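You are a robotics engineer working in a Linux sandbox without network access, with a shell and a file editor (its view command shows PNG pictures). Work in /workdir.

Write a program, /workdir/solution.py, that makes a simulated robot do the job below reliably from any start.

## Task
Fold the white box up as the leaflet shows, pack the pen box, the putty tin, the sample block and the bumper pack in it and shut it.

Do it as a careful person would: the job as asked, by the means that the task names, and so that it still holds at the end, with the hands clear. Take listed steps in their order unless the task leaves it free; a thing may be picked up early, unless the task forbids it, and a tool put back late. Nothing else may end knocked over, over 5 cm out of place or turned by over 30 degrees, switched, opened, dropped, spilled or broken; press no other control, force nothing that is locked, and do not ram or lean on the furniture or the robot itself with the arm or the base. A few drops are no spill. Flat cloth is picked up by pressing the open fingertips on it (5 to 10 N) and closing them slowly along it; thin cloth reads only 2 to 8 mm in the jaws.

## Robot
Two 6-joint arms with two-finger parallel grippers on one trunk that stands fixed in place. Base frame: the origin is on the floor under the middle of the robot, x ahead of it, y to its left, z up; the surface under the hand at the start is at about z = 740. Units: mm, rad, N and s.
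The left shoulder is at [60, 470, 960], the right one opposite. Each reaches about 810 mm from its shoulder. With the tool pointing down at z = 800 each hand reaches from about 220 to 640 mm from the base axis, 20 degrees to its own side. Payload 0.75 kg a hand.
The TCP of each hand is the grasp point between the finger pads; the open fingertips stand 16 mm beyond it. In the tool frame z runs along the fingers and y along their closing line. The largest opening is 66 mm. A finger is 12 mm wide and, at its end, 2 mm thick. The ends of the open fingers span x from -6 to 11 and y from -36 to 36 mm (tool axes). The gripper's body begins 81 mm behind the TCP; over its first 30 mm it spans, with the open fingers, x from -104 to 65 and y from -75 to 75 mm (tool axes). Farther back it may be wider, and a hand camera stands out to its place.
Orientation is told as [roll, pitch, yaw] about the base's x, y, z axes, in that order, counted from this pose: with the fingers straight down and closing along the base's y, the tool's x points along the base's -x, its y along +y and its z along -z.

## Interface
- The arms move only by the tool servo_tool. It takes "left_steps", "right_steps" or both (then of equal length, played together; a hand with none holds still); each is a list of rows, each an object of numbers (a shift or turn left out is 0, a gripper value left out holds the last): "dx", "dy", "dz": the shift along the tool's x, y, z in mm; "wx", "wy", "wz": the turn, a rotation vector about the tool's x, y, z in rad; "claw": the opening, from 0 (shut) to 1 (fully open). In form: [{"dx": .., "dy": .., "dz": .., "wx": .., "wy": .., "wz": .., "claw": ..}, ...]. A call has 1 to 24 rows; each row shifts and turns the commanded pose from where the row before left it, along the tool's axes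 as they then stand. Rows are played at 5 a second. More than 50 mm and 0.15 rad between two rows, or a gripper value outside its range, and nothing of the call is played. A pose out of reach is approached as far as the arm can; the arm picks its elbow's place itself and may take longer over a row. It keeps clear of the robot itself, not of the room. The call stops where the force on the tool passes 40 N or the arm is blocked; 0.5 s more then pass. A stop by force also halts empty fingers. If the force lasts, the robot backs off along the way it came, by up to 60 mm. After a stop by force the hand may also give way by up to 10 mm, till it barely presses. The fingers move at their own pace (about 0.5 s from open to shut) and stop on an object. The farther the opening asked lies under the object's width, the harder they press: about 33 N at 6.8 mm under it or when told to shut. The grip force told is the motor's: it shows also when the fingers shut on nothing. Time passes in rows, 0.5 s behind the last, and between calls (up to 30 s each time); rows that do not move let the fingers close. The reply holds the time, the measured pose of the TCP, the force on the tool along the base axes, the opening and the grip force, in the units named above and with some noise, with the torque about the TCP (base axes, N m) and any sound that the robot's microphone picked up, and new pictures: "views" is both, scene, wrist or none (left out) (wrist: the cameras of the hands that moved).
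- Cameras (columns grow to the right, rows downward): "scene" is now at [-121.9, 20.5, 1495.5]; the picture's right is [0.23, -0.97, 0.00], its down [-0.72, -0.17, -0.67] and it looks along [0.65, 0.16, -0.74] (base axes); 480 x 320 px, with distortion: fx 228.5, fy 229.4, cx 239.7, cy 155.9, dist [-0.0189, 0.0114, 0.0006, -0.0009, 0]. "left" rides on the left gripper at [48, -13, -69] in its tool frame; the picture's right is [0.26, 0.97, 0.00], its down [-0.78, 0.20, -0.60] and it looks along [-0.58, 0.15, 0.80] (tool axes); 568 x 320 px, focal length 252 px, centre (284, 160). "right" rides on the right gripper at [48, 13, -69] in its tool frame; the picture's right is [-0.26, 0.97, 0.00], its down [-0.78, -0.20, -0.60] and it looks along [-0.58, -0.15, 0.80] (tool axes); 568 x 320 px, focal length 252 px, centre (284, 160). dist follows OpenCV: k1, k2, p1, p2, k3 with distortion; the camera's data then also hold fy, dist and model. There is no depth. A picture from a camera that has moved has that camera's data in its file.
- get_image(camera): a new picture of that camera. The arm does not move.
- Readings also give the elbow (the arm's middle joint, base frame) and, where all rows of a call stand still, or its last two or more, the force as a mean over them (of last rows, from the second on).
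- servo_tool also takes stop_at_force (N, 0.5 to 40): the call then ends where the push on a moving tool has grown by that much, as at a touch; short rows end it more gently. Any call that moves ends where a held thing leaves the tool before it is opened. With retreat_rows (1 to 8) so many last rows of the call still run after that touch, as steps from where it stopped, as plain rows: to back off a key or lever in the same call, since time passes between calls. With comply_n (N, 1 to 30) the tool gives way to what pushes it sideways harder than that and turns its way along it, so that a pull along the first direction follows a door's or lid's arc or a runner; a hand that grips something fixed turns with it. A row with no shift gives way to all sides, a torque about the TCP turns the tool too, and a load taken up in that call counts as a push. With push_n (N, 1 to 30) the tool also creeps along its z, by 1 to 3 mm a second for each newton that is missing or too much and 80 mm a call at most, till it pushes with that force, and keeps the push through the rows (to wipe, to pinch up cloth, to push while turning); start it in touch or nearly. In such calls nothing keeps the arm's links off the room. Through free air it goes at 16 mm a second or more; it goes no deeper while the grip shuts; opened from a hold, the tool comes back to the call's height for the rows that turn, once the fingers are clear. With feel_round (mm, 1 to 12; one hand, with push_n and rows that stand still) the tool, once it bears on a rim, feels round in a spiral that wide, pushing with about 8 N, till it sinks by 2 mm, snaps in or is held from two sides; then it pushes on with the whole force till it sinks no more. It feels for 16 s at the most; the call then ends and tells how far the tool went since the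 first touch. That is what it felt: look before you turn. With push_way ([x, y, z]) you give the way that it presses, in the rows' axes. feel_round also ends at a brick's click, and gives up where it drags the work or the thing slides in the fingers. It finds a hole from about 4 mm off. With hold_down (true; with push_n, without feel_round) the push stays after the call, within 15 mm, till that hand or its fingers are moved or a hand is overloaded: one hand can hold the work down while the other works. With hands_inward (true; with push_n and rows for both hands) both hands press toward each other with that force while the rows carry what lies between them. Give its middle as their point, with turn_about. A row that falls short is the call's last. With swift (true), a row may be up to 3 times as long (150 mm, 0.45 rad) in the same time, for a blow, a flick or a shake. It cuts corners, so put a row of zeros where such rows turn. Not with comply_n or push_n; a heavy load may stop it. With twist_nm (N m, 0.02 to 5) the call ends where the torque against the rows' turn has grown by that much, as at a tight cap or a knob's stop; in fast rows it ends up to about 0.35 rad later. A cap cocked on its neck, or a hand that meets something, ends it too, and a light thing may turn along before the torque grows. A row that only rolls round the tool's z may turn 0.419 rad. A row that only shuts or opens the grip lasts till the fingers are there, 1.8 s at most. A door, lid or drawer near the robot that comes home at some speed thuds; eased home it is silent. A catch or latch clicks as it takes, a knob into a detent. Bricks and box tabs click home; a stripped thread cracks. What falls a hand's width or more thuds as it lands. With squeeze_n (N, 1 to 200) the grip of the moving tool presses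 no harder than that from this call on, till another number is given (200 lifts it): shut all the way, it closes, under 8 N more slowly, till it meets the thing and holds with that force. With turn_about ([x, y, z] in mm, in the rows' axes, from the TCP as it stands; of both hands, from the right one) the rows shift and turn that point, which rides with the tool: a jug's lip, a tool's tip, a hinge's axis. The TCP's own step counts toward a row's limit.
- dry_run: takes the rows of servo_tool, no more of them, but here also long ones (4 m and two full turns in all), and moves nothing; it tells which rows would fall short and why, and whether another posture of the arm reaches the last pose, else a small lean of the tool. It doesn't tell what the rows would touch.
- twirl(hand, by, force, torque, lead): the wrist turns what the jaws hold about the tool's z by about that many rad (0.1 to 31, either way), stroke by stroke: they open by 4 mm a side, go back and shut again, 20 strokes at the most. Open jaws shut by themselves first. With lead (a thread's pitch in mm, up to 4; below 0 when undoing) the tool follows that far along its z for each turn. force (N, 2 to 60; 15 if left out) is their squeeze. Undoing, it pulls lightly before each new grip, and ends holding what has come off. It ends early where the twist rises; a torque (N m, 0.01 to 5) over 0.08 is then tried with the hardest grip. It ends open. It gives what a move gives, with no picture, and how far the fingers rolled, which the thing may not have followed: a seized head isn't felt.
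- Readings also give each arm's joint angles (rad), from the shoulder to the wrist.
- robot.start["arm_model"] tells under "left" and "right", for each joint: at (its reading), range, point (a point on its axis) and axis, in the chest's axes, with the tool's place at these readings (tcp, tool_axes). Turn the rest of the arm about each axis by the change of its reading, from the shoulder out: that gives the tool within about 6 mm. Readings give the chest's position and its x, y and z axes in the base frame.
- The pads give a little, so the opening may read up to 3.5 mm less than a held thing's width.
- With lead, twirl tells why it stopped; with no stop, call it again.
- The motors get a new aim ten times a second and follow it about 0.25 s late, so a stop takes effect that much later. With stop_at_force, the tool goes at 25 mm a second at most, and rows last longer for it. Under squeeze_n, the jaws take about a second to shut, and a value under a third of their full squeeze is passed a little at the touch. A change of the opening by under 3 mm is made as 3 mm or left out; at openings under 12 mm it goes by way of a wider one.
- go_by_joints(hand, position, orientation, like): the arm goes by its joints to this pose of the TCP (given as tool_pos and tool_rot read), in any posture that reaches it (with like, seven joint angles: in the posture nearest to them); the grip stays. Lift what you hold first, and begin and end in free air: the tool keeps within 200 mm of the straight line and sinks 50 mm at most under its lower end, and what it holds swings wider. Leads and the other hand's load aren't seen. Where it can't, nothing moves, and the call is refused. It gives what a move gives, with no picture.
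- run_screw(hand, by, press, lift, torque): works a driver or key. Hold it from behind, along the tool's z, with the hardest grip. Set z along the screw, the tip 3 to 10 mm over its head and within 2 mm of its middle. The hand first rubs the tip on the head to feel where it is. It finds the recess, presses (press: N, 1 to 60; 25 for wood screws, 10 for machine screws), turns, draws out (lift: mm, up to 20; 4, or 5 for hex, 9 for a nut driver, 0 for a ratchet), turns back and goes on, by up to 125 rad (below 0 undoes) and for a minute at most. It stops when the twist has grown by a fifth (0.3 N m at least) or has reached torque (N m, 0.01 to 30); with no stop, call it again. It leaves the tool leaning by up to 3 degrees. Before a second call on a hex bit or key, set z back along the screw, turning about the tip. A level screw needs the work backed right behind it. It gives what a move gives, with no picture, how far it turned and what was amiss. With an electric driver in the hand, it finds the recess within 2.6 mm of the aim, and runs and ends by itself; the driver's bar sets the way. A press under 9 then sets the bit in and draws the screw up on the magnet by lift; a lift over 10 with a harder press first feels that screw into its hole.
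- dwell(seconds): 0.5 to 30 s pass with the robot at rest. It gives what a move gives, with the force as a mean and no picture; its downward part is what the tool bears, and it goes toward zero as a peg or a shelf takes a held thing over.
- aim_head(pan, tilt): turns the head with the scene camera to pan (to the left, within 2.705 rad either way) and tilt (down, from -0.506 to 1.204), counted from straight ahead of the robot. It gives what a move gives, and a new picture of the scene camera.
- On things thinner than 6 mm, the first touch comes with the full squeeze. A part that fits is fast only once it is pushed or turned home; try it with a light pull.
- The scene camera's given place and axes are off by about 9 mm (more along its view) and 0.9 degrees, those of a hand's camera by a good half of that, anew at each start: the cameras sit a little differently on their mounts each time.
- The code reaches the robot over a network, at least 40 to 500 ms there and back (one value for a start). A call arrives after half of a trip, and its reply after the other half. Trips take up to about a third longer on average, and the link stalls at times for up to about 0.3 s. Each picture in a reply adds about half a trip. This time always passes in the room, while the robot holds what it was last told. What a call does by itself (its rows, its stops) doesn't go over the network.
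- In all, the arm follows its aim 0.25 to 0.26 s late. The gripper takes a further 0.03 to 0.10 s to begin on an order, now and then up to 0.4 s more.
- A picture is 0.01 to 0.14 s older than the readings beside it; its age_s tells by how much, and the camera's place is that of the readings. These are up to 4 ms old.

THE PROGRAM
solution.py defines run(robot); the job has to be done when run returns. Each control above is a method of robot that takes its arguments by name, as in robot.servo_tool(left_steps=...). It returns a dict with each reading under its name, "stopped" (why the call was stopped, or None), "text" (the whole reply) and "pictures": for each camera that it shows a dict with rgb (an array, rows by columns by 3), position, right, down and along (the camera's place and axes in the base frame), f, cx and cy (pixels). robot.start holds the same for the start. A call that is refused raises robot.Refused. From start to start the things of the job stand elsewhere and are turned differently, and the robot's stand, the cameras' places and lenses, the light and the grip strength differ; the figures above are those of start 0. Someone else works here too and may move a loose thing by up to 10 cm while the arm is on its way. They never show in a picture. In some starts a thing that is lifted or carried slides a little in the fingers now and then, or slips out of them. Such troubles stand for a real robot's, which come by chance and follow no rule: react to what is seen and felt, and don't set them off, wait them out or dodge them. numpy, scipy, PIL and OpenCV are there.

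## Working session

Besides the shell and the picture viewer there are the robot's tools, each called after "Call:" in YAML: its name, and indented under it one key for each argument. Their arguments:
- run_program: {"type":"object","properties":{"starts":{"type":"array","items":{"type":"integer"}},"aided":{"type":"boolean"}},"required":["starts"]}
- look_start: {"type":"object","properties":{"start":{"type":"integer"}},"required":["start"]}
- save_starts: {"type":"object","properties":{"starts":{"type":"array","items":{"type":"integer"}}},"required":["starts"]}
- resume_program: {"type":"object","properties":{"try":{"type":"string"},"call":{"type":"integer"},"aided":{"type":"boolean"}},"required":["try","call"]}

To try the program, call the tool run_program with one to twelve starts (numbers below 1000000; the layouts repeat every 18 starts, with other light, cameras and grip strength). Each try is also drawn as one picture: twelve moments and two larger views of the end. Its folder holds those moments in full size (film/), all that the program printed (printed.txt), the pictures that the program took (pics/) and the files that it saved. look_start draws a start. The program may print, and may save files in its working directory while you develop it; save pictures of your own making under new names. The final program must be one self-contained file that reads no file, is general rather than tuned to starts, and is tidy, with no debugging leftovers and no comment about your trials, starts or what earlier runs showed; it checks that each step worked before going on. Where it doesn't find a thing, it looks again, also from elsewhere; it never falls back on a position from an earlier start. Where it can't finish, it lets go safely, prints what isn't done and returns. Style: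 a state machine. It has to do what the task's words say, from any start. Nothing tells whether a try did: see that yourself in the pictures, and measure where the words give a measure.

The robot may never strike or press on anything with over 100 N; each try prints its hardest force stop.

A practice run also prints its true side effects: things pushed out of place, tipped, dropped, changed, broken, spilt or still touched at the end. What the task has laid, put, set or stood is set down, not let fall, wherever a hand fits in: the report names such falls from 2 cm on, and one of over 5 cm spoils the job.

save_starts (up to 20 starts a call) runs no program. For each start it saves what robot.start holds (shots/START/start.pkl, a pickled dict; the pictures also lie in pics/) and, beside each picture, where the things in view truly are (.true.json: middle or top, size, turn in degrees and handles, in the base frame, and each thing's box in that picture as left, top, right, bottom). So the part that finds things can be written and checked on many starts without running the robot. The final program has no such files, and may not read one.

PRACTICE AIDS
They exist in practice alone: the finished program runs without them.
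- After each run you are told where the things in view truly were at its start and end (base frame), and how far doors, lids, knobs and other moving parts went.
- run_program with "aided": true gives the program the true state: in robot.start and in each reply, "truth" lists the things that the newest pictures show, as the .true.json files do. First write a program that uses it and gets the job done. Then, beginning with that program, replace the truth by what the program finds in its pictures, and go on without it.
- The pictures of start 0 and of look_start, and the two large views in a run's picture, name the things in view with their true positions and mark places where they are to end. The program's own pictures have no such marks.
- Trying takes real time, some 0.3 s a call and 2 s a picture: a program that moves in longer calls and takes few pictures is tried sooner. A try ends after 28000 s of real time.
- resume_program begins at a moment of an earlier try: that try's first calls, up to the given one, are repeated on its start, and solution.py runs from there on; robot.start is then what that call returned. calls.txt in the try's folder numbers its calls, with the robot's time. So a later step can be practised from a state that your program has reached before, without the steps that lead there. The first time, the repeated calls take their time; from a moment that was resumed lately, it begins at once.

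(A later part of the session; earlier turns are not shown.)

```bash
cd /workdir; cat src/65_folds.py; cat src/75_packing.py src/80_main.py
```

```text
# ---------------------------------------------------------------- strokes on the card

LEANS = (20, -20, 28, -28, 10, -10, 36, -36, 43, -43)
UPRIGHT_FIRST = (0, 10, -10) + LEANS[:4] + LEANS[6:]
FLIPS = (1, -1)
OUTER, BOTH, INNER = 1, 0, -1
WALL, SPAN, GRIP = 49.5, 183.0, 18.0    # a wall's height, the base's width, how deep the jaws take a panel
SIDES = ("near side", "far side")
FRONT_EARS = ("near front ear", "far front ear")
BACK_EARS = ("near back ear", "far back ear")
WINGS = ("near wing", "far wing")


class Across:
    """Keys with the jaws across a crease. The tool leans along the crease; flip tells which finger is the outer."""

    def __init__(self, crease, along, lean, flip):
        self.crease, self.along, self.flip = crease, along, flip
        self.upright = frame(vec(0, np.sin(rad(lean)), -np.cos(rad(lean))), vec(-flip, 0, 0))

    def key(self, finger, spot, tilt, opening=JAW, standing=False, **more):
        """A fingertip at a spot of the crease's cross-section, with the hand tilted outward."""
        R = self.crease.R @ rot_y(-rad(tilt)) @ self.upright
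        side = finger * self.flip
        tip = low_corner(R, opening, side) if standing else fingertip(opening, side)
        return tip_at(self.crease((spot[0], self.along, spot[1])), R, tip, opening, **more)


def section(*panels, off=0.0):
    """In a crease's cross-section, the end of a row of panels, each given by its bend and its width."""
    angle, spot = 0.0, np.zeros(2)
    for bend, width in panels:
        angle += rad(bend)
        spot = spot + width * vec(-np.cos(angle), np.sin(angle))
    return spot + off * vec(np.sin(angle), np.cos(angle))


def under(edge, tilt, depth):
    """Where the outer fingertip is when an edge lies so far up its pad, or as far up as the table allows."""
    way = vec(np.sin(rad(tilt + 5)), -np.cos(rad(tilt + 5)))
    return edge + way * np.clip((edge[1] - 1.5) / -way[1], 0, depth)


def hold(job, arm, spot, swings=(20, 35, 0, -20), leans=(38, 30, 20, 45, 10)):
    """Press the base to the table with both fingertips."""
    if arm.holding != spot:
        point = job.box.pose()((*spot, 1.5))

        def stroke(swing, lean):
            R = leaning(arm.name, point, lean, swing=swing)
            return [tip_at(point + height * UP, R, low_corner(R), JAW) for height in (0, 60)]

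        job.approach(arm, job.plan(arm, stroke, swings, leans)[0], 60 * UP)
        job.rig.follow(arm, arm.key(push=-20 * UP))
        arm.holding = spot
    job.rig.press(arm, 27)


def grip_wall(job, arm, name, along, leans, depth=17):
    """Take a standing wall between the jaws from above. Returns the key of the grip."""
    angle = job.box.angles[name]

    def stroke(lean, flip):
        key = Across(job.box.crease(name), along, lean, flip).key(BOTH, section((angle, WALL - depth)), 90 - angle, 30)
        return [key, key.drawn(45)]

    key, above = job.plan(arm, stroke, leans, FLIPS)
    job.approach(arm, key, above.pose.p - key.pose.p)
    pinch(job, arm, name)
    return key


def pinch(job, arm, name):
    job.rig.grip(arm, 0.0)
    require(1.0 < arm.opening() < 9.0, f"the {name} is not in the jaws")


def bite(job, arm, beside, edge, inward):
    """Set a fingertip on the table beside a flat edge and press it in. Returns how far off the edge was met."""
    job.approach(arm, beside.shifted(UP), 18 * UP)
    job.rig.follow(arm, beside.but(push=-7 * UP))
    higher = (arm.pose().p - beside.pose.p) * UP
    beside, edge = beside.shifted(higher), edge.shifted(higher)
    job.rig.follow(arm, beside.but(push=-2 * UP), edge.but(push=5 * inward - 2 * UP), edge.but(push=7 * inward - 3 * UP))
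    return higher + arm.pose().p - edge.pose.p


def prying(crease, angle, width, force):
    """The push that keeps a fingertip in a panel's edge and lifts it."""
    return crease.R @ rot_y(rad(angle)) @ (force, 0, np.interp(angle, (0, 12), (0, 170)) / width)


def fold_ear(job, arm, name, peak):
    """Sweep an ear round its crease with the shut fingers."""
    pivot, now = PANELS[name][1], job.box.angles[name]
    way = np.sign(peak - now)
    spot = vec(np.sign(pivot[0]) * 120, np.sign(pivot[1]) * 130, -9 * way)
    frames = [job.box.folded({name: angle}).frames()[name] for angle in np.linspace(now - 22 * way, peak, 12)]
    rise = 45 * np.sign(pivot[0]) * frames[0].R[:, 0]

    def stroke(slant):
        R = leaning(arm.name, frames[0](spot), *slant)
        return [tip_at(placing(spot), R, opening=0.0, push=way * placing.R[:, 2]) for placing in frames]

    slants = sorted(itertools.product((-10, 0, 10, 20, 30), (0, -15, 15)),
                    key=lambda slant: stroke(slant)[0].pose.R[:, 2] @ rise)
    keys = job.plan(arm, stroke, slants)
    job.approach(arm, keys[0], rise)
    job.rig.follow(arm, *keys[1:], step=14)
    job.rig.wait(5)
    job.rig.follow(arm, *(key.but(push=SLACK) for key in [*keys[-3:-8:-2], keys[-7].shifted(rise)]), step=16)


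def twist(job, arm, name, peak):
    """Take a wing or the flap between the jaws while the lid stands off the table, and turn it round its crease."""
    crease, s = job.box.crease(name), np.sign(PANELS[name][1][0])

    def stroke(flip, slant):
        keys = []
        for angle in np.linspace(job.box.angles[name], peak, 8):
            across = rad(np.interp(angle, (0, 90), (slant, 25)) if s else 90 - slant)
            panel = crease @ Pose(R=rot_y(rad(angle)))
            R = panel.R @ frame(vec(np.sin(across), (s or 1) * np.cos(across), 0), flip * UP)
            keys.append(tip_at(panel((-27 if s else -23, -s * 53, 0)), R, opening=0.0))
        return keys

    keys = job.plan(arm, stroke, FLIPS, (25, 15, 8) if s else UPRIGHT_FIRST)
    job.approach(arm, keys[0].but(opening=40), -45 * keys[0].pose.R[:, 2])
    pinch(job, arm, name)
    job.rig.follow(arm, *keys[1:], step=18)
    job.rig.wait(2)
    job.rig.follow(arm, *keys[-2:-5:-1], step=18)
    job.rig.grip(arm, 14)
    job.rig.follow(arm, arm.key().drawn(45), step=25)
    job.box.angles[name] = 0.55 * peak


def press_over(job, arm, name, peak):
    """Stand one finger on the lid, with the lid on the table, and draw a wing down toward it with the other."""
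    s, angles = np.sign(PANELS[name][1][0]), job.box.angles
    wide = -40 * np.cos(rad(angles[name])) - 12
    spans = [(vec(wide, 4), vec(wide + JAW, 4), down) for down in (0, 0.33, 0.66)] + [(vec(-21, 0), vec(45, 0), 1)]
    spans += [(section((angle, 28), off=-1.5) - (0, 1.5), vec(45, 0), 1) for angle in np.linspace(70, peak, 8)]

    def stroke(lean, flip):
        keys = []
        for outer, inner, down in spans:
            box = job.box.folded({crease: angles[crease] * (1 - down) for crease in ("back", "lid")})
            tilt = -deg(np.arctan2(outer[1] - inner[1], inner[0] - outer[0]))
            key = Across(box.crease(name), -25 * s, lean * s, flip).key(
                INNER, inner + (2, 1.5), tilt, min(norm(outer - inner), JAW), standing=True, box=box)
            keys.append(key.but(opening=key.opening - 2) if tilt else key)
        return keys

    keys = job.plan(arm, stroke, (25, 35, 42), FLIPS)
    job.approach(arm, keys[0], -55 * keys[0].pose.R[:, 2])
    job.rig.follow(arm, *keys[1:4], keys[3].but(push=-20 * UP), step=12)
    for key in keys[4:]:
        job.rig.follow(arm, key, step=12)
    job.rig.wait(5)
    job.rig.follow(arm, *keys[-2:5:-1], keys[5].but(push=SLACK), step=20)
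    job.leave(arm, 75 * UP)
    job.box.angles.update({name: 88, "back": 2, "lid": 2})


def sweep_lid(job, arm, back, lid):
    """Get a tilted finger under the lid's end and raise it till back wall and lid stand at these angles."""
    crease, start = job.box.crease("back"), job.box.angles
    end = "flap" if start["flap"] < 20 else "lid"

    def stroke(lean, flip):
        keys = []
        for part in np.linspace(0, 1, 9) ** 1.3:
            box = job.box.folded({name: start[name] + part * (angle - start[name])
                                  for name, angle in (("back", back), ("lid", lid))})
            edge = crease.back(box.frames()[end]((0, PANELS[end][3][:, 1].max() + 1, -1.5)))[::2]
            tilt = np.interp(box.angles["back"] + box.angles["lid"], (30, 100), (43, 6))
            keys.append(Across(crease, 0, lean, flip).key(OUTER, under(edge, tilt, 18), tilt, box=box))
        return [keys[0].shifted((-30 if end == "flap" else -55) * crease.R[:, 0])] + keys

    keys = job.plan(arm, stroke, UPRIGHT_FIRST, FLIPS)
    job.approach(arm, keys[0])
    job.rig.work(arm, *keys[1:], most=2.5)
    job.rig.wait(6)
    away = keys[5].shifted(-30 * crease.R[:, 0])
    job.rig.follow(arm, keys[8].but(push=SLACK), *keys[7:4:-1], away, away.shifted(70 * UP), step=16)
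    job.box.angles.update(back=0.4 * back, lid=0.4 * lid)


# ---------------------------------------------------------------- states: getting ready and packing

SLOTS = {"sample block": (-34, -38, 0), "bumper pack": (42, -38, 0), "pen box": (0, 60, 0), "putty tin": (0, 16, 90)}
SQUEEZE = 10


def plan_carry(job, arm, thing, goal):
    """The keys at which an arm takes a thing and sets it down."""
    others = [other for other in job.things.values() if other.name != thing.name]
    opening = min(thing.size[1] + 24, JAW)

    def stroke(sideways, lean, spin, flip, end):
        R = frame(vec(np.sin(rad(lean)), 0, -np.cos(rad(lean))), vec(0, flip, 0))
        spot = (6.5 - thing.size[2] / 2) * UP
        taking = thing.pose.R @ rot_z(rad(spin)) @ turn(vec(rad(sideways), 0, 0)) @ R
        take = tip_at(thing.pose(spot) + opening / 2 * abs(rad(sideways)) * UP, taking, opening=opening)
        put = tip_at(goal.pose(spot), goal.pose.R @ rot_z(rad(end)) @ R, opening=thing.size[1] + 8)
        tips = take.pose([fingertip(opening + 12, side) for side in (1, -1)])
        crowded = any(other.distance(tips).min() < 12 for other in others)
        return [] if crowded else [take, put, take.shifted(50 * UP), put.shifted(80 * UP)]

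    return job.plan(arm, stroke, (0, 7, -7, 14, -14), (20, 28, 12, 35, 0, 42),
                    range(0, 360, 30 if thing.round else 180), FLIPS, (0, 180))[:2]


def carry(job, name, goal):
    """Take a thing from where it is and set it down where the function goal says."""
    rig = job.rig
    arm = min(job.arms, key=lambda arm: norm(job.things[name].pose.p - SHOULDER[arm.name]))
    job.rest(job.other(arm))
    for _ in range(4):
        thing = job.look_at(arm, name)
        take, put = plan_carry(job, arm, thing, goal)
        job.travel(arm, posture(arm.name, take.pose.shifted(50 * UP)), take.opening)
        if job.still_there(arm, thing):
            break
    else:
        raise Trouble(f"the {name} doesn't stay where it was seen")
    rig.follow(arm, take)
    rig.grip(arm, 0.0, SQUEEZE)
    rig.wait(1)
    require(-5 < arm.opening() - thing.size[1] < 4, f"the {name} is not in the jaws")
    del job.things[name]
    arm.load = Thing(name, put.pose.inverse() @ goal.pose)
    rig.follow(arm, arm.key().shifted(60 * UP), step=12)
    job.travel(arm, posture(arm.name, put.pose.shifted(80 * UP)), 0.0)
    rig.follow(arm, Key(put.pose).shifted(12 * UP))
    rig.follow(arm, Key(put.pose.shifted(arm.lag() * (1, 1, 0) + UP)), step=4)
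    rig.follow(arm, arm.key(push=-7 * UP))
    arm.load, job.things[name] = None, goal
    rig.grip(arm, put.opening)
    job.leave(arm, 75 * UP)
    return arm


def survey(job):
    """Find the blank, and learn the arms' and the cameras' errors from pictures of it."""
    rig = job.rig
    for arm in job.arms:
        rig.anchor(arm, REST[arm.name])
    rig.call("aim_head", pan=0.0, tilt=0.85)
    views = [job.view()]
    job.box = find_blank(views[0])
    require(job.box, "the flat box is not to be seen")
    job.leaflet = find_leaflet(views[0], job.box)
    job.find_things()
    for arm in job.arms:
        for q in survey_postures(arm, job.box, job.obstacles(arm)):
            job.travel(arm, q)
            views.append(job.view(arm))
        job.rest(arm)
    job.head_errors, miss = calibrate(views + [job.view()], job.arms, job.box)
    require(miss < 1.5, "the pictures of the blank don't agree")
    foot = job.leaflet((0, 0, 0))[0] - 150 * abs(job.leaflet.R[1, 0])
    job.station = vec(np.clip(foot - 225, 405, 420), -15 * job.box.side, 0)
    return clear_table


def in_the_way(job, first, points):
    """Whether the blank, on its way by the first place to its station, or a hand at its edges comes to these points."""
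    for place in [*np.linspace(job.box.place, first, 6), *np.linspace(first, job.station, 10)]:
        local = job.box.moved(place).pose().back(points)
        if any((inside_by(outline, local) > -25).any() for _, _, _, outline in PANELS.values()):
            return True
    x, y = abs(local[:, 0]), local[:, 1]
    pried = norm(job.box.moved(first).pose().back(points) - (-150, 15, 0), axis=1) < 65
    return bool((pried | ((x < 70) & (y > -285) & (y < 455)) | ((x < 175) & (y > -200) & (y < 330))).any())


def clear_table(job):
    """Set aside those of the four things that lie where the box will be folded."""
    job.find_blank()
    job.find_things()
    first = first_place(job)
    for name, thing in list(job.things.items()):
        if in_the_way(job, first, thing.rim()):
            side = np.sign(thing.pose.p[1])
            places = [lying(name, x, side * y, 0) for x in range(380, 601, 20) for y in range(330, 551, 20)]
            free = [place for place in places if not in_the_way(job, first, place.rim() - (0, 20 * side, 0)) and all(
                other.distance(place.rim()).min() > 40 and place.distance(other.rim()).min() > 40
                for other in job.things.values() if other is not thing)]
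            require(free, f"there is no room to set the {name} aside")
            job.rest(carry(job, name, min(free, key=lambda place: norm(place.pose.p - thing.pose.p))))
            return clear_table
    return bring_blank


def packed(job, thing):
    """Whether a thing lies on the box's floor, clear of where wings and flap come down."""
    local = job.box.pose().back(thing.rim())
    return bool((abs(local[:, :2]) < 79).all() and (local[:, 2] < 42).all())


def pack(job):
    job.rest(job.hands()[0])
    job.look(arm=job.hands()[1], at=(0, 20, 20))
    job.rest(job.hands()[1])
    job.find_things()
    for name, (x, y, yaw) in SLOTS.items():
        if not packed(job, job.things[name]):
            slot = lying(name, *job.box.pose()((x, y, 0))[:2], job.box.place[2] + rad(yaw), TABLE + 3)
            require(packed(job, job.look_at(carry(job, name, slot), name)), f"the {name} doesn't lie in the box")
    return stand_lid


# ---------------------------------------------------------------- the state machine

TRIES = 4


def back_off(job):
    """Let go of everything and bring both hands clear."""
    rig = job.rig
    for arm in job.arms:
        with contextlib.suppress(Trouble, rig.robot.Refused):
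            arm.holding = arm.load = None
            rig.follow(arm, Key(arm.pose(), push=SLACK))
            if arm.pose().p[2] < TABLE + 200:
                rig.grip(arm, min(arm.opening() + 14, JAW))
                rig.follow(arm, arm.key().drawn(35), arm.key().drawn(50).shifted(35 * UP))
    for arm in job.arms:
        with contextlib.suppress(Trouble, rig.robot.Refused):
            job.rest(arm)


def run(robot):
    """Each state does one step, checks it and returns the next. A state that fails is tried again."""
    job, state, failures = Job(robot), survey, collections.Counter()
    while state:
        try:
            state = state(job)
        except (Trouble, robot.Refused) as trouble:
            back_off(job)
            failures[state] += 1
            if failures[state] == TRIES:
                print(f"Not done: stopped at '{state.__name__}', because {trouble}.")
                return
    print("The box is folded, packed and shut.")
```

```bash
cd /workdir; cat src/70_states.py
```

```text
# ---------------------------------------------------------------- states: folding

FRONT_HOLD, BACK_HOLD = (0, -38), (-5, 62)


def hold_front(job):
    hold(job, job.hands()[0], FRONT_HOLD, (45, 35), (30,))


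def pinning(box, tilt, lean, flip):
    """The keys that set the shut fingers on the flat far side."""
    key = Across(box.crease("far side"), -15, lean, flip).key(BOTH, (-18, 1.5), tilt, 0.0, standing=True, box=box)
    return [key, key.shifted(50 * UP)]


def tipping(box, station, lean, flip):
    """The keys that pry the near edge up about the far crease, grip it, and turn the side up at the station."""
    def far_crease(box):
        return Across(box.crease("near side") @ Pose((SPAN, 0, 0)), 15, lean, flip)

    across, width, lift = far_crease(box), SPAN + WALL, 44.0
    keys = [across.key(OUTER, (-width - gap, -1.2), 8, standing=True, box=box) for gap in (8, 0)]
    for angle in lift * np.linspace(0, 1, 12)[1:] ** 1.5:
        tilt, depth, force = (np.interp(angle, (first, lift), values)
                              for first, values in ((12, (8, 40)), (22, (0, GRIP)), (18, (8, 1))))
        keys.append(across.key(OUTER, under(section((angle, width), off=-1.2), tilt, depth), tilt, standing=True,
                               push=prying(across.crease, angle, width, force), box=box))
    keys.append(across.key(BOTH, section((lift, width - GRIP)), 42, 0.0, push=SLACK, box=box))
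    for part, base, side in ((0.3, 32, 30), (0.6, 20, 58), (0.85, 9, 80), (1, 2, 94), (1, 0.7, 108), (1, 0.7, 123), (1, 0.7, 75)):
        moved = box.moved(box.place + part * (station - box.place))
        keys.append(far_crease(moved).key(BOTH, section((base, SPAN), (side, WALL - GRIP)), 90 - base - side, 0.0, box=moved))
    return keys


PINNING = (0, -10), (-28, -36, -43, -20), FLIPS
TIPPING = (-10, -20, 0, -28, 10), FLIPS


def first_place(job):
    """The nearest place to which the blank can be slid, without turning it, so that it can be pried up with ease."""
    pin, arm = (job.obstacles(arm) for arm in job.hands())
    shifts = sorted(itertools.product(range(-150, 181, 30), repeat=2), key=norm)
    for least, shift in [(0.45, (0, 0)), *itertools.product((0.75, 0.2), shifts)]:
        box = job.box.moved(job.box.place + (*shift, 0))
        if (box.place[0] >= min(job.box.place[0], 400)
                and any(pin.ease(pinning(box, *option)) > least for option in itertools.product(*PINNING))
                and any(arm.ease(tipping(box, job.station, *option)) > least for option in itertools.product(*TIPPING))):
            return box.place
    raise Trouble("there is no room to fold the box")


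def bring_blank(job):
    """If the hands can't work on the blank where it lies, drag it with the fingertips."""
    rig, (_, arm) = job.rig, job.hands()
    for _ in range(5):
        shift = first_place(job) - job.box.place
        if not shift.any():
            return raise_near_side

        def stroke(y, lean):
            point = job.box.pose()((0, y, 1.5))
            R = leaning(arm.name, point, lean)
            return [tip_at(point + by, R, low_corner(R), JAW) for by in (SLACK, 1.1 * shift)]

        start, end = job.plan(arm, stroke, (60, 120, 190), (10, 20, 30))
        job.approach(arm, start)
        rig.follow(arm, start.but(push=-12 * UP))
        rig.follow(arm, start.but(push=6 * unit(shift) - 14 * UP), end, step=6)
        rig.follow(arm, Key(arm.pose(), push=SLACK))
        job.leave(arm)
        job.box = job.box.moved(job.box.place + shift)
        job.rest(arm)
        job.find_blank()
    raise Trouble("the blank doesn't slide")


def raise_near_side(job):
    """With the far side pinned, pry the blank up and grip its near side; turn that up and set the box in place."""
    rig, (pin, arm) = job.rig, job.hands()
    job.approach(pin, job.plan(pin, lambda *option: pinning(job.box, *option), *PINNING)[0])
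    rig.follow(pin, pin.key(push=-20 * UP))
    rig.press(pin, 27)
    pin.holding = "far side"
    job.look(arm=arm, at=(-80, 30, 0))
    keys = job.plan(arm, lambda *option: tipping(job.box, job.station, *option), *TIPPING)
    met = bite(job, arm, *keys[:2], job.box.pose().R[:, 0])
    for first in range(2, 13, 3):
        rig.follow(arm, *(key.shifted(met) for key in keys[first:min(first + 3, 13)]))
    rig.follow(arm, keys[13].shifted(met), step=5, squeeze_n=200)
    pinch(job, arm, "near side")
    rig.wait(2)
    rig.follow(pin, pin.key(push=SLACK), pin.key().shifted(25 * UP), pin.key().shifted(25 * UP).drawn(130), step=20)
    pin.holding = None
    job.rest(pin)
    rig.follow(arm, *keys[14:-1], step=12)
    rig.wait(7)
    rig.follow(arm, keys[-4], keys[-1], step=14)
    rig.grip(arm, 30)
    rig.follow(arm, arm.key().drawn(50), step=25)
    job.box = job.box.moved(job.station).folded({"near side": 68, "far side": 22, "far wing": 15})
    angles = job.look(*SIDES, "far wing", arm=arm, at=(0, 50, 20))
    require(angles["near side"] > 50, "the near side doesn't stand")
    return raise_far_side


def raise_far_side(job):
    """Hook a finger behind the far side, which now stands a little off the table, and fold it well over."""
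    rig, (arm, holder) = job.rig, job.hands()
    hold(job, holder, BACK_HOLD)
    start = job.look("far side", arm=arm, at=(70, -60, 10))["far side"]
    crease = job.box.crease("far side")

    def stroke(tilt, lean, flip):
        across = Across(crease, 35, lean, flip)
        keys = []
        for angle in np.linspace(start, 119, 10):
            tip = under(section((angle, WALL), off=-1.5), min(tilt, 85 - angle), 17)
            push = crease.R @ rot_y(rad(angle)) @ (3 * max(np.cos(rad(angle)), 0), 0, 3.5)
            keys.append(across.key(OUTER, tip, min(tilt, 105 - angle), standing=True, push=push))
        return [keys[0].shifted(-14 * crease.R[:, 0])] + keys

    keys = job.plan(arm, stroke, (15, 8, 0), (-28, -36, -43), FLIPS)
    job.approach(arm, keys[0])
    rig.follow(arm, *keys[1:])
    rig.wait(7)
    away = keys[-6].shifted(crease.R @ (-8, 0, 35))
    rig.follow(arm, *(key.but(push=SLACK) for key in (keys[-3], keys[-6], away)), step=12)
    job.box.angles["far side"] = 68
    angles = job.look(*SIDES, arm=arm, at=(0, -100, 20))
    require(angles["far side"] > 50, "the far side doesn't stand")
    return fold_front_ears


def fold_front_ears(job):
    arm, holder = job.hands()
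    hold(job, holder, BACK_HOLD)
    for name in FRONT_EARS:
        if job.box.angles[name] < 55:
            fold_ear(job, arm, name, 125)
            job.box.angles[name] = 72
    angles = job.look(*SIDES, *FRONT_EARS, arm=arm, at=(0, -90, 20))
    require(all(angles[name] > 55 for name in FRONT_EARS), "a front ear is not folded in")
    return crease_rim


def crease_rim(job):
    """Lift the blank so that a finger gets under its front end; then grip the rim and bend its crease."""
    rig, (arm, helper) = job.rig, job.hands()

    def stroke(lean, flip):
        across = Across(job.box.crease("front"), 0, lean, flip)
        keys = [across.key(OUTER, (u, -1.2), 45, standing=True) for u in (-121, -91)]
        keys += [across.key(OUTER, section((front, 49.1), (8, beyond), off=off), 45)
                 for front, beyond, off in ((15, 37, -6), (25, 20, -6), (32, 1.5, -2))]
        keys.append(across.key(BOTH, section((32, 49.1), (8, 1.5)), 45, 0.0))
        return keys + [across.key(BOTH, section((front, 49.1), (rim, 1.5)), 85 - front - rim, 0.0) for front, rim in (
            (26, 30), (20, 50), (14, 70), (10, 90), (8, 105), (8, 114), (12, 85), (18, 60))]

    job.rest(arm)
    gripped = grip_wall(job, helper, "near side", -30, LEANS, 16)
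    rig.follow(helper, helper.key().shifted(42 * UP))
    option = job.best(arm, stroke, UPRIGHT_FIRST, FLIPS)
    keys = stroke(*option)
    job.approach(arm, keys[0].shifted(3 * UP))
    rig.follow(arm, keys[1].shifted(3 * UP), keys[1].but(push=-10 * UP))
    rig.follow(helper, gripped.but(opening=None).shifted(15 * UP))
    rig.grip(helper, 30)
    rig.follow(helper, helper.key().drawn(45), step=12)
    job.look()
    hold(job, helper, BACK_HOLD)
    job.look()
    keys = stroke(*option)
    rig.follow(arm, arm.key(push=1.5 * (job.box.crease("front").R[:, 0] + UP)).shifted(8 * UP), *keys[2:5], step=10)
    rig.work(arm, keys[4], most=8)
    rig.follow(arm, keys[5], step=4.5, squeeze_n=200)
    pinch(job, arm, "rim")
    rig.work(arm, *keys[6:12], most=4)
    rig.wait(7)
    rig.work(arm, *keys[12:], most=2)
    rig.follow(arm, arm.key(opening=20, push=SLACK), arm.key(), arm.key(), arm.key().drawn(65), step=25)
    job.box.angles.update(front=15, rim=63)
    angles = job.look(*SIDES, "front", "rim", "inner", arm=arm, at=(0, -110, 20))
    require(angles["rim"] + angles["inner"] > 40, "the rim is not creased")
    return roll_front


def roll_front(job):
    """Stand the front wall up against the ears, push the sides upright, and roll the inner wall over the ears."""
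    rig, (arm, helper) = job.rig, job.hands()

    def clamping(lean, flip):
        across = Across(job.box.crease("near side"), 60, lean, flip)
        return [across.key(INNER, (28, 1.5), -8, opening, standing=True) for opening in (JAW, 26)]

    def raising(flip):
        crease, keys = job.box.crease("front"), []
        start = job.box.angles["front"]
        for angle in [start - 3] + [angle for angle in (25, 40, 55, 68, 78, 85, 89) if angle > min(start, 50)]:
            tilt = np.interp(angle, (40, 90), (35, -6))
            across = Across(crease, 30, np.interp(tilt, (-6, 10, 35), (-22, -10, -8)), flip)
            keys.append(across.key(OUTER, under(section((angle, 50), off=-1.5), tilt, 12), tilt))
        beside = keys[0].shifted(-22 * crease.R[:, 0])
        return [beside.shifted(crease.R @ (-10, 0, 38)), beside] + keys + [across.key(OUTER, (-2, 9), -6)]

    def poking(points):
        return lambda *slant: [tip_at(point, leaning(helper.name, points[0], *slant), opening=0.0) for point in points]

    astride, clamped = job.plan(helper, clamping, (-36, -28, -43, -20), FLIPS)
    job.approach(helper, astride, 60 * UP)
    rig.follow(helper, astride.but(push=-22 * UP), squeeze_n=200)
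    rig.press(helper, 27)
    job.look()
    flip, = job.best(arm, raising, FLIPS)
    keys, crease = raising(flip), job.box.crease("front")
    job.approach(arm, keys[0], 35 * UP)
    rig.follow(arm, keys[1], step=20)
    rig.work(arm, *keys[2:-5], most=6)
    rig.follow(helper, clamped.but(push=helper.push - 2 * UP), step=3)
    rig.press(helper, 28)
    rig.work(arm, *keys[-5:-1], most=6)
    rig.follow(arm, keys[-1], keys[-1].but(push=arm.push * (1, 1, 0) - 22 * UP))
    rig.follow(arm, arm.key(opening=56, push=crease.R[:, 0] - 24 * UP), *[arm.key()] * 3, squeeze_n=10)
    rig.press(arm, 27)
    rig.follow(helper, astride.but(push=-12 * UP), step=3)
    job.leave(helper, 65 * UP)
    job.box.angles.update({"near side": 88, "near front ear": 90, "far front ear": 105, "front": 90, "rim": 55})
    job.look()

    keys = job.plan(helper, poking([job.box.crease("far side")((u, -60, 36)) for u in (-42, -28, -20, -14, -9, -5, -5)]),
                    (20, 30, 10, 40), (0, 15, -15, 30, -30), (0, 45, -45, 90))
    job.approach(helper, keys[0], 30 * UP)
    rig.work(helper, *keys[1:], most=4)
    rig.wait(3)
    rig.follow(helper, keys[2].but(push=SLACK), keys[2].shifted(35 * UP), step=5)
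    job.box.angles.update({"far side": 88, "far front ear": 90})

    roof = [job.box.folded({"rim": min(bend, 95), "inner": max(bend - 95, 0)}).frames()["inner"]((60, -182.3, -4))
            for bend in (48, 65, 85, 105, 125, 140, 152, 162)]
    keys = job.plan(helper, poking(roof), (45, 50, 40), (-20, -10, -30, 0), (-60, -45, -80, 0, 100, 130))
    job.approach(helper, keys[0], 20 * UP)
    rig.work(helper, *keys[1:], most=7)

    def closing(opening):
        across = Across(job.box.crease("front"), 30, -22, flip)
        return across.key(INNER, (opening - 1.5, 1.5), -np.interp(opening, (10, 64), (0, 6)), opening, standing=True)

    off = job.box.pose().R @ ((arm.aim().p - closing(64).pose.p) @ job.box.pose().R * (1, 0, 1))
    for openings in ((58, 52, 46, 40), (34, 28, 24, 20)):
        rig.follow(arm, *(closing(opening).shifted(off).but(push=arm.push * UP) for opening in openings), squeeze_n=200)
    job.leave(helper, crease.R @ (25, 0, 45))
    for opening in (16, 12.5, 6, 0):
        rig.follow(arm, closing(max(opening, 9.7)).shifted(off).but(opening=opening, push=-10 * UP))
    rig.wait(1)
    rolled = 6.5 < arm.opening() < 13
    rig.follow(arm, arm.key(opening=33, push=SLACK), arm.key(), arm.key())
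    job.leave(arm, 60 * UP)
    require(rolled, "the inner wall is not rolled over the ears")
    job.box.angles.update(rim=80, inner=99)
    return lock_front


def lock_front(job):
    """Press on the rim till the inner wall's tabs click into their slots."""
    rig, (arm, helper) = job.rig, job.hands()
    job.look(*SIDES, arm=helper, at=(0, 0, 20))

    def stroke(lean, flip):
        return [Across(job.box.crease("front"), 0, lean, flip).key(BOTH, (5, 52), 0, 0.0, standing=True)]

    job.rest(helper)
    key, = job.plan(arm, stroke, (-10, -20, 0), FLIPS)
    job.approach(arm, key.shifted(2 * UP), 15 * UP)
    rig.follow(arm, *(key.but(push=-force * UP) for force in (6, 12, 18, 24)))
    rig.press(arm, 27)
    job.leave(arm, 40 * UP)
    job.box.angles.update(front=89.4, rim=87.4, inner=92)
    angles = job.look(*SIDES, arm=helper, at=(0, 0, 20))
    require(all(angles[name] > 82 for name in SIDES), "the front wall doesn't hold the sides")
    return fold_back_ears


def fold_back_ears(job):
    _, arm = job.hands()
    job.rest(arm)
    hold_front(job)
    job.look(arm=arm, at=(0, 110, 20))
    for name in BACK_EARS:
        if job.box.angles[name] < 70:
            fold_ear(job, arm, name, 138)
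            job.box.angles[name] = 90
    angles = job.look(*BACK_EARS, arm=arm, at=(0, 110, 20))
    require(all(angles[name] > 70 for name in BACK_EARS), "a back ear is not folded in")
    return raise_back


def raise_back(job):
    """Pry the lid's end off the table, then swing lid and back wall up."""
    rig, (_, arm) = job.rig, job.hands()
    hold_front(job)
    angles = job.look("back", "lid", "flap", arm=arm, at=(0, 300, 10))
    if angles["back"] + angles["lid"] < 4:
        crease, width = job.box.crease("lid"), 223.2

        def stroke(lean, flip):
            across = Across(crease, 0, lean, flip)
            return [across.key(OUTER, (-width - 8, -1.2), 8, standing=True)] + [
                across.key(OUTER, section((angle, width), off=-1.2), 8, standing=True, push=prying(crease, angle, width, 8))
                for angle in 33 * np.linspace(0, 1, 9) ** 1.5]

        keys = job.plan(arm, stroke, UPRIGHT_FIRST, FLIPS)
        met = bite(job, arm, *keys[:2], crease.R[:, 0])
        keys = [key.shifted(met) for key in keys]
        for first in range(2, 10, 2):
            rig.follow(arm, *keys[first:first + 2])
        rig.wait(3)
        away = keys[-3].shifted(-18 * crease.R[:, 0])
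        rig.follow(arm, *(key.but(push=SLACK) for key in (keys[-2], keys[-3], away)), step=12)
        job.box.angles.update(lid=5)
        angles = job.look("back", "lid", "flap", arm=arm, at=(0, 300, 10))
        require(angles["back"] + angles["lid"] > 2.5, "the lid doesn't come off the table")
    sweep_lid(job, arm, 62, 44)
    angles = job.look("back", "lid", "flap", *WINGS, arm=arm, at=(0, 200, 80))
    require(angles["back"] + angles["lid"] > 30, "the back wall doesn't come up")
    return crease_wings


def crease_wings(job):
    _, arm = job.hands()
    hold_front(job)
    for name, peak in ("near wing", 112), ("far wing", 112), ("flap", 95):
        if job.box.angles[name] < 35:
            twist(job, arm, name, peak)
            angles = job.look("back", "lid", name, arm=arm, at=(0, 200, 80))
            require(angles[name] > 35, f"the {name} is not creased")
    return fold_wings


def fold_wings(job):
    _, arm = job.hands()
    hold_front(job)
    for name in WINGS:
        if job.box.angles[name] < 84:
            press_over(job, arm, name, 160)
            angles = job.look("back", "lid", name, arm=arm, at=(0, 220, 20))
            require(angles[name] > 84, f"the {name} doesn't stay folded in")
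    if job.box.angles["back"] < 12:
        sweep_lid(job, arm, 65, 30)
        angles = job.look("back", "lid", "flap", arm=arm, at=(0, 200, 60))
        require(angles["back"] > 12, "the back wall doesn't come up")
    return pack


def on_lid(job, back, lid, beyond, R, side=0):
    """The key that lays a fingertip, or both, on the lid's outer face so far beyond its crease."""
    box = job.box.folded({"back": back, "lid": lid})
    face = box.frames()["lid"]
    return tip_at(face((0, 145.8 + beyond, -1.5)), R, low_corner(R, JAW, side, -face.R[:, 2]), JAW, box=box)


def stand_lid(job):
    """With the box held by its near side, push the back wall upright and bend the lid's crease."""
    rig, (holder, arm) = job.rig, job.hands()
    grip_wall(job, holder, "near side", -45, (45, 36), 18)
    angles = job.look("back", "lid", "flap", arm=arm, at=(0, 180, 60))
    R = job.box.pose().R @ frame(vec(0, -np.sin(rad(55)), -np.cos(rad(55))), vec(1, 0, 0))
    way = [(angles["back"] - 8, angles["lid"], 160), (50, 25, 160), (68, 34, 150), (78, 36, 110), (86, 38, 70), (90, 42, 55)]
    keys = [on_lid(job, *stage, R) for stage in way]
    job.approach(arm, keys[0], -30 * R[:, 2])
    rig.work(arm, *keys[1:], most=3)
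    rig.wait(7)
    rig.follow(arm, *(on_lid(job, back, lid, 55, R).but(push=SLACK) for back, lid in ((75, 35), (60, 25), (40, 18))))
    rig.follow(arm, arm.key().drawn(30), step=20)
    rig.grip(holder, 20)
    rig.follow(holder, holder.key().drawn(70), step=25)
    job.box.angles.update(back=45, lid=18)
    angles = job.look("back", "lid", "flap", arm=holder, at=(0, 0, 30))
    require(angles["back"] > 28, "the lid doesn't stand up")
    return shut_lid


def shut_lid(job):
    """One hand swings the lid down with a finger on it and one on the back wall; the other tucks the flap in."""
    rig, (tucker, arm) = job.rig, job.hands()

    def at_front(y, z, **more):
        R = job.box.pose().R @ frame(vec(0, np.sin(rad(35)), -np.cos(rad(35))), vec(-1, 0, 0))
        return tip_at(job.box.pose()((0, y, z)), R, low_corner(R), JAW, **more)

    def behind(back, lid, beyond, tilt):
        R = job.box.crease("back").R @ rot_y(-rad(tilt)) @ frame(-UP, vec(-1, 0, 0))
        return on_lid(job, back, lid, beyond, R, INNER)

    def cornered(lid):
        below, bend = np.interp(lid, (30, 70), (20, 22)), rad(lid)
        beyond = np.sqrt(64 ** 2 - (below * np.sin(bend)) ** 2) - below * np.cos(bend) - 3 * np.tan(bend / 2) + 1
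        return behind(90.5, lid, beyond, deg(np.arctan2(below + beyond * np.cos(bend), beyond * np.sin(bend))))

    job.approach(tucker, at_front(-94, 50.5))
    rig.follow(tucker, tucker.key(push=-12 * UP))
    angles = job.box.angles
    job.approach(arm, behind(angles["back"] - 10, angles["lid"] - 5, 75, 52), 30 * job.box.pose().R[:, 1])
    rig.work(arm, behind(75, 30, 70, 52), behind(86, 40, 60, 52), cornered(52), cornered(60), most=3)
    rig.follow(tucker, at_front(-94, 54, push=SLACK), at_front(-132, 54))
    job.box.angles.update(back=90.5, lid=55)
    job.look("lid", "flap")
    rig.work(arm, cornered(66), cornered(72.5), most=4)
    job.box.angles.update(lid=71)
    job.look("lid", "flap")
    rig.work(tucker, *(at_front(y, 54) for y in (-118, -108, -100, -94, -90, -90)), most=8)
    rig.work(arm, cornered(76), most=6)
    rig.follow(tucker, at_front(-96, 54, push=tucker.push / 2))
    rig.work(arm, cornered(80), most=8)
    rig.follow(tucker, at_front(-105, 56, push=SLACK), at_front(-125, 65))
    rig.work(arm, cornered(85), cornered(88), cornered(90), most=12)
    rig.follow(arm, Key(arm.pose(), push=SLACK), Key(arm.pose()).drawn(50))
    job.box.angles.update(lid=90, flap=90)
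    return inspect


def inspect(job):
    """With the hands clear, see that the lid stays down."""
    for arm in job.arms:
        job.rest(arm)
    job.rig.wait(10)
    angles = job.look("lid", "flap", arm=job.hands()[0], at=(0, -70, 40))
    job.rest(job.hands()[0])
    require(angles["lid"] > 86, "the lid doesn't stay shut")
    return None
```

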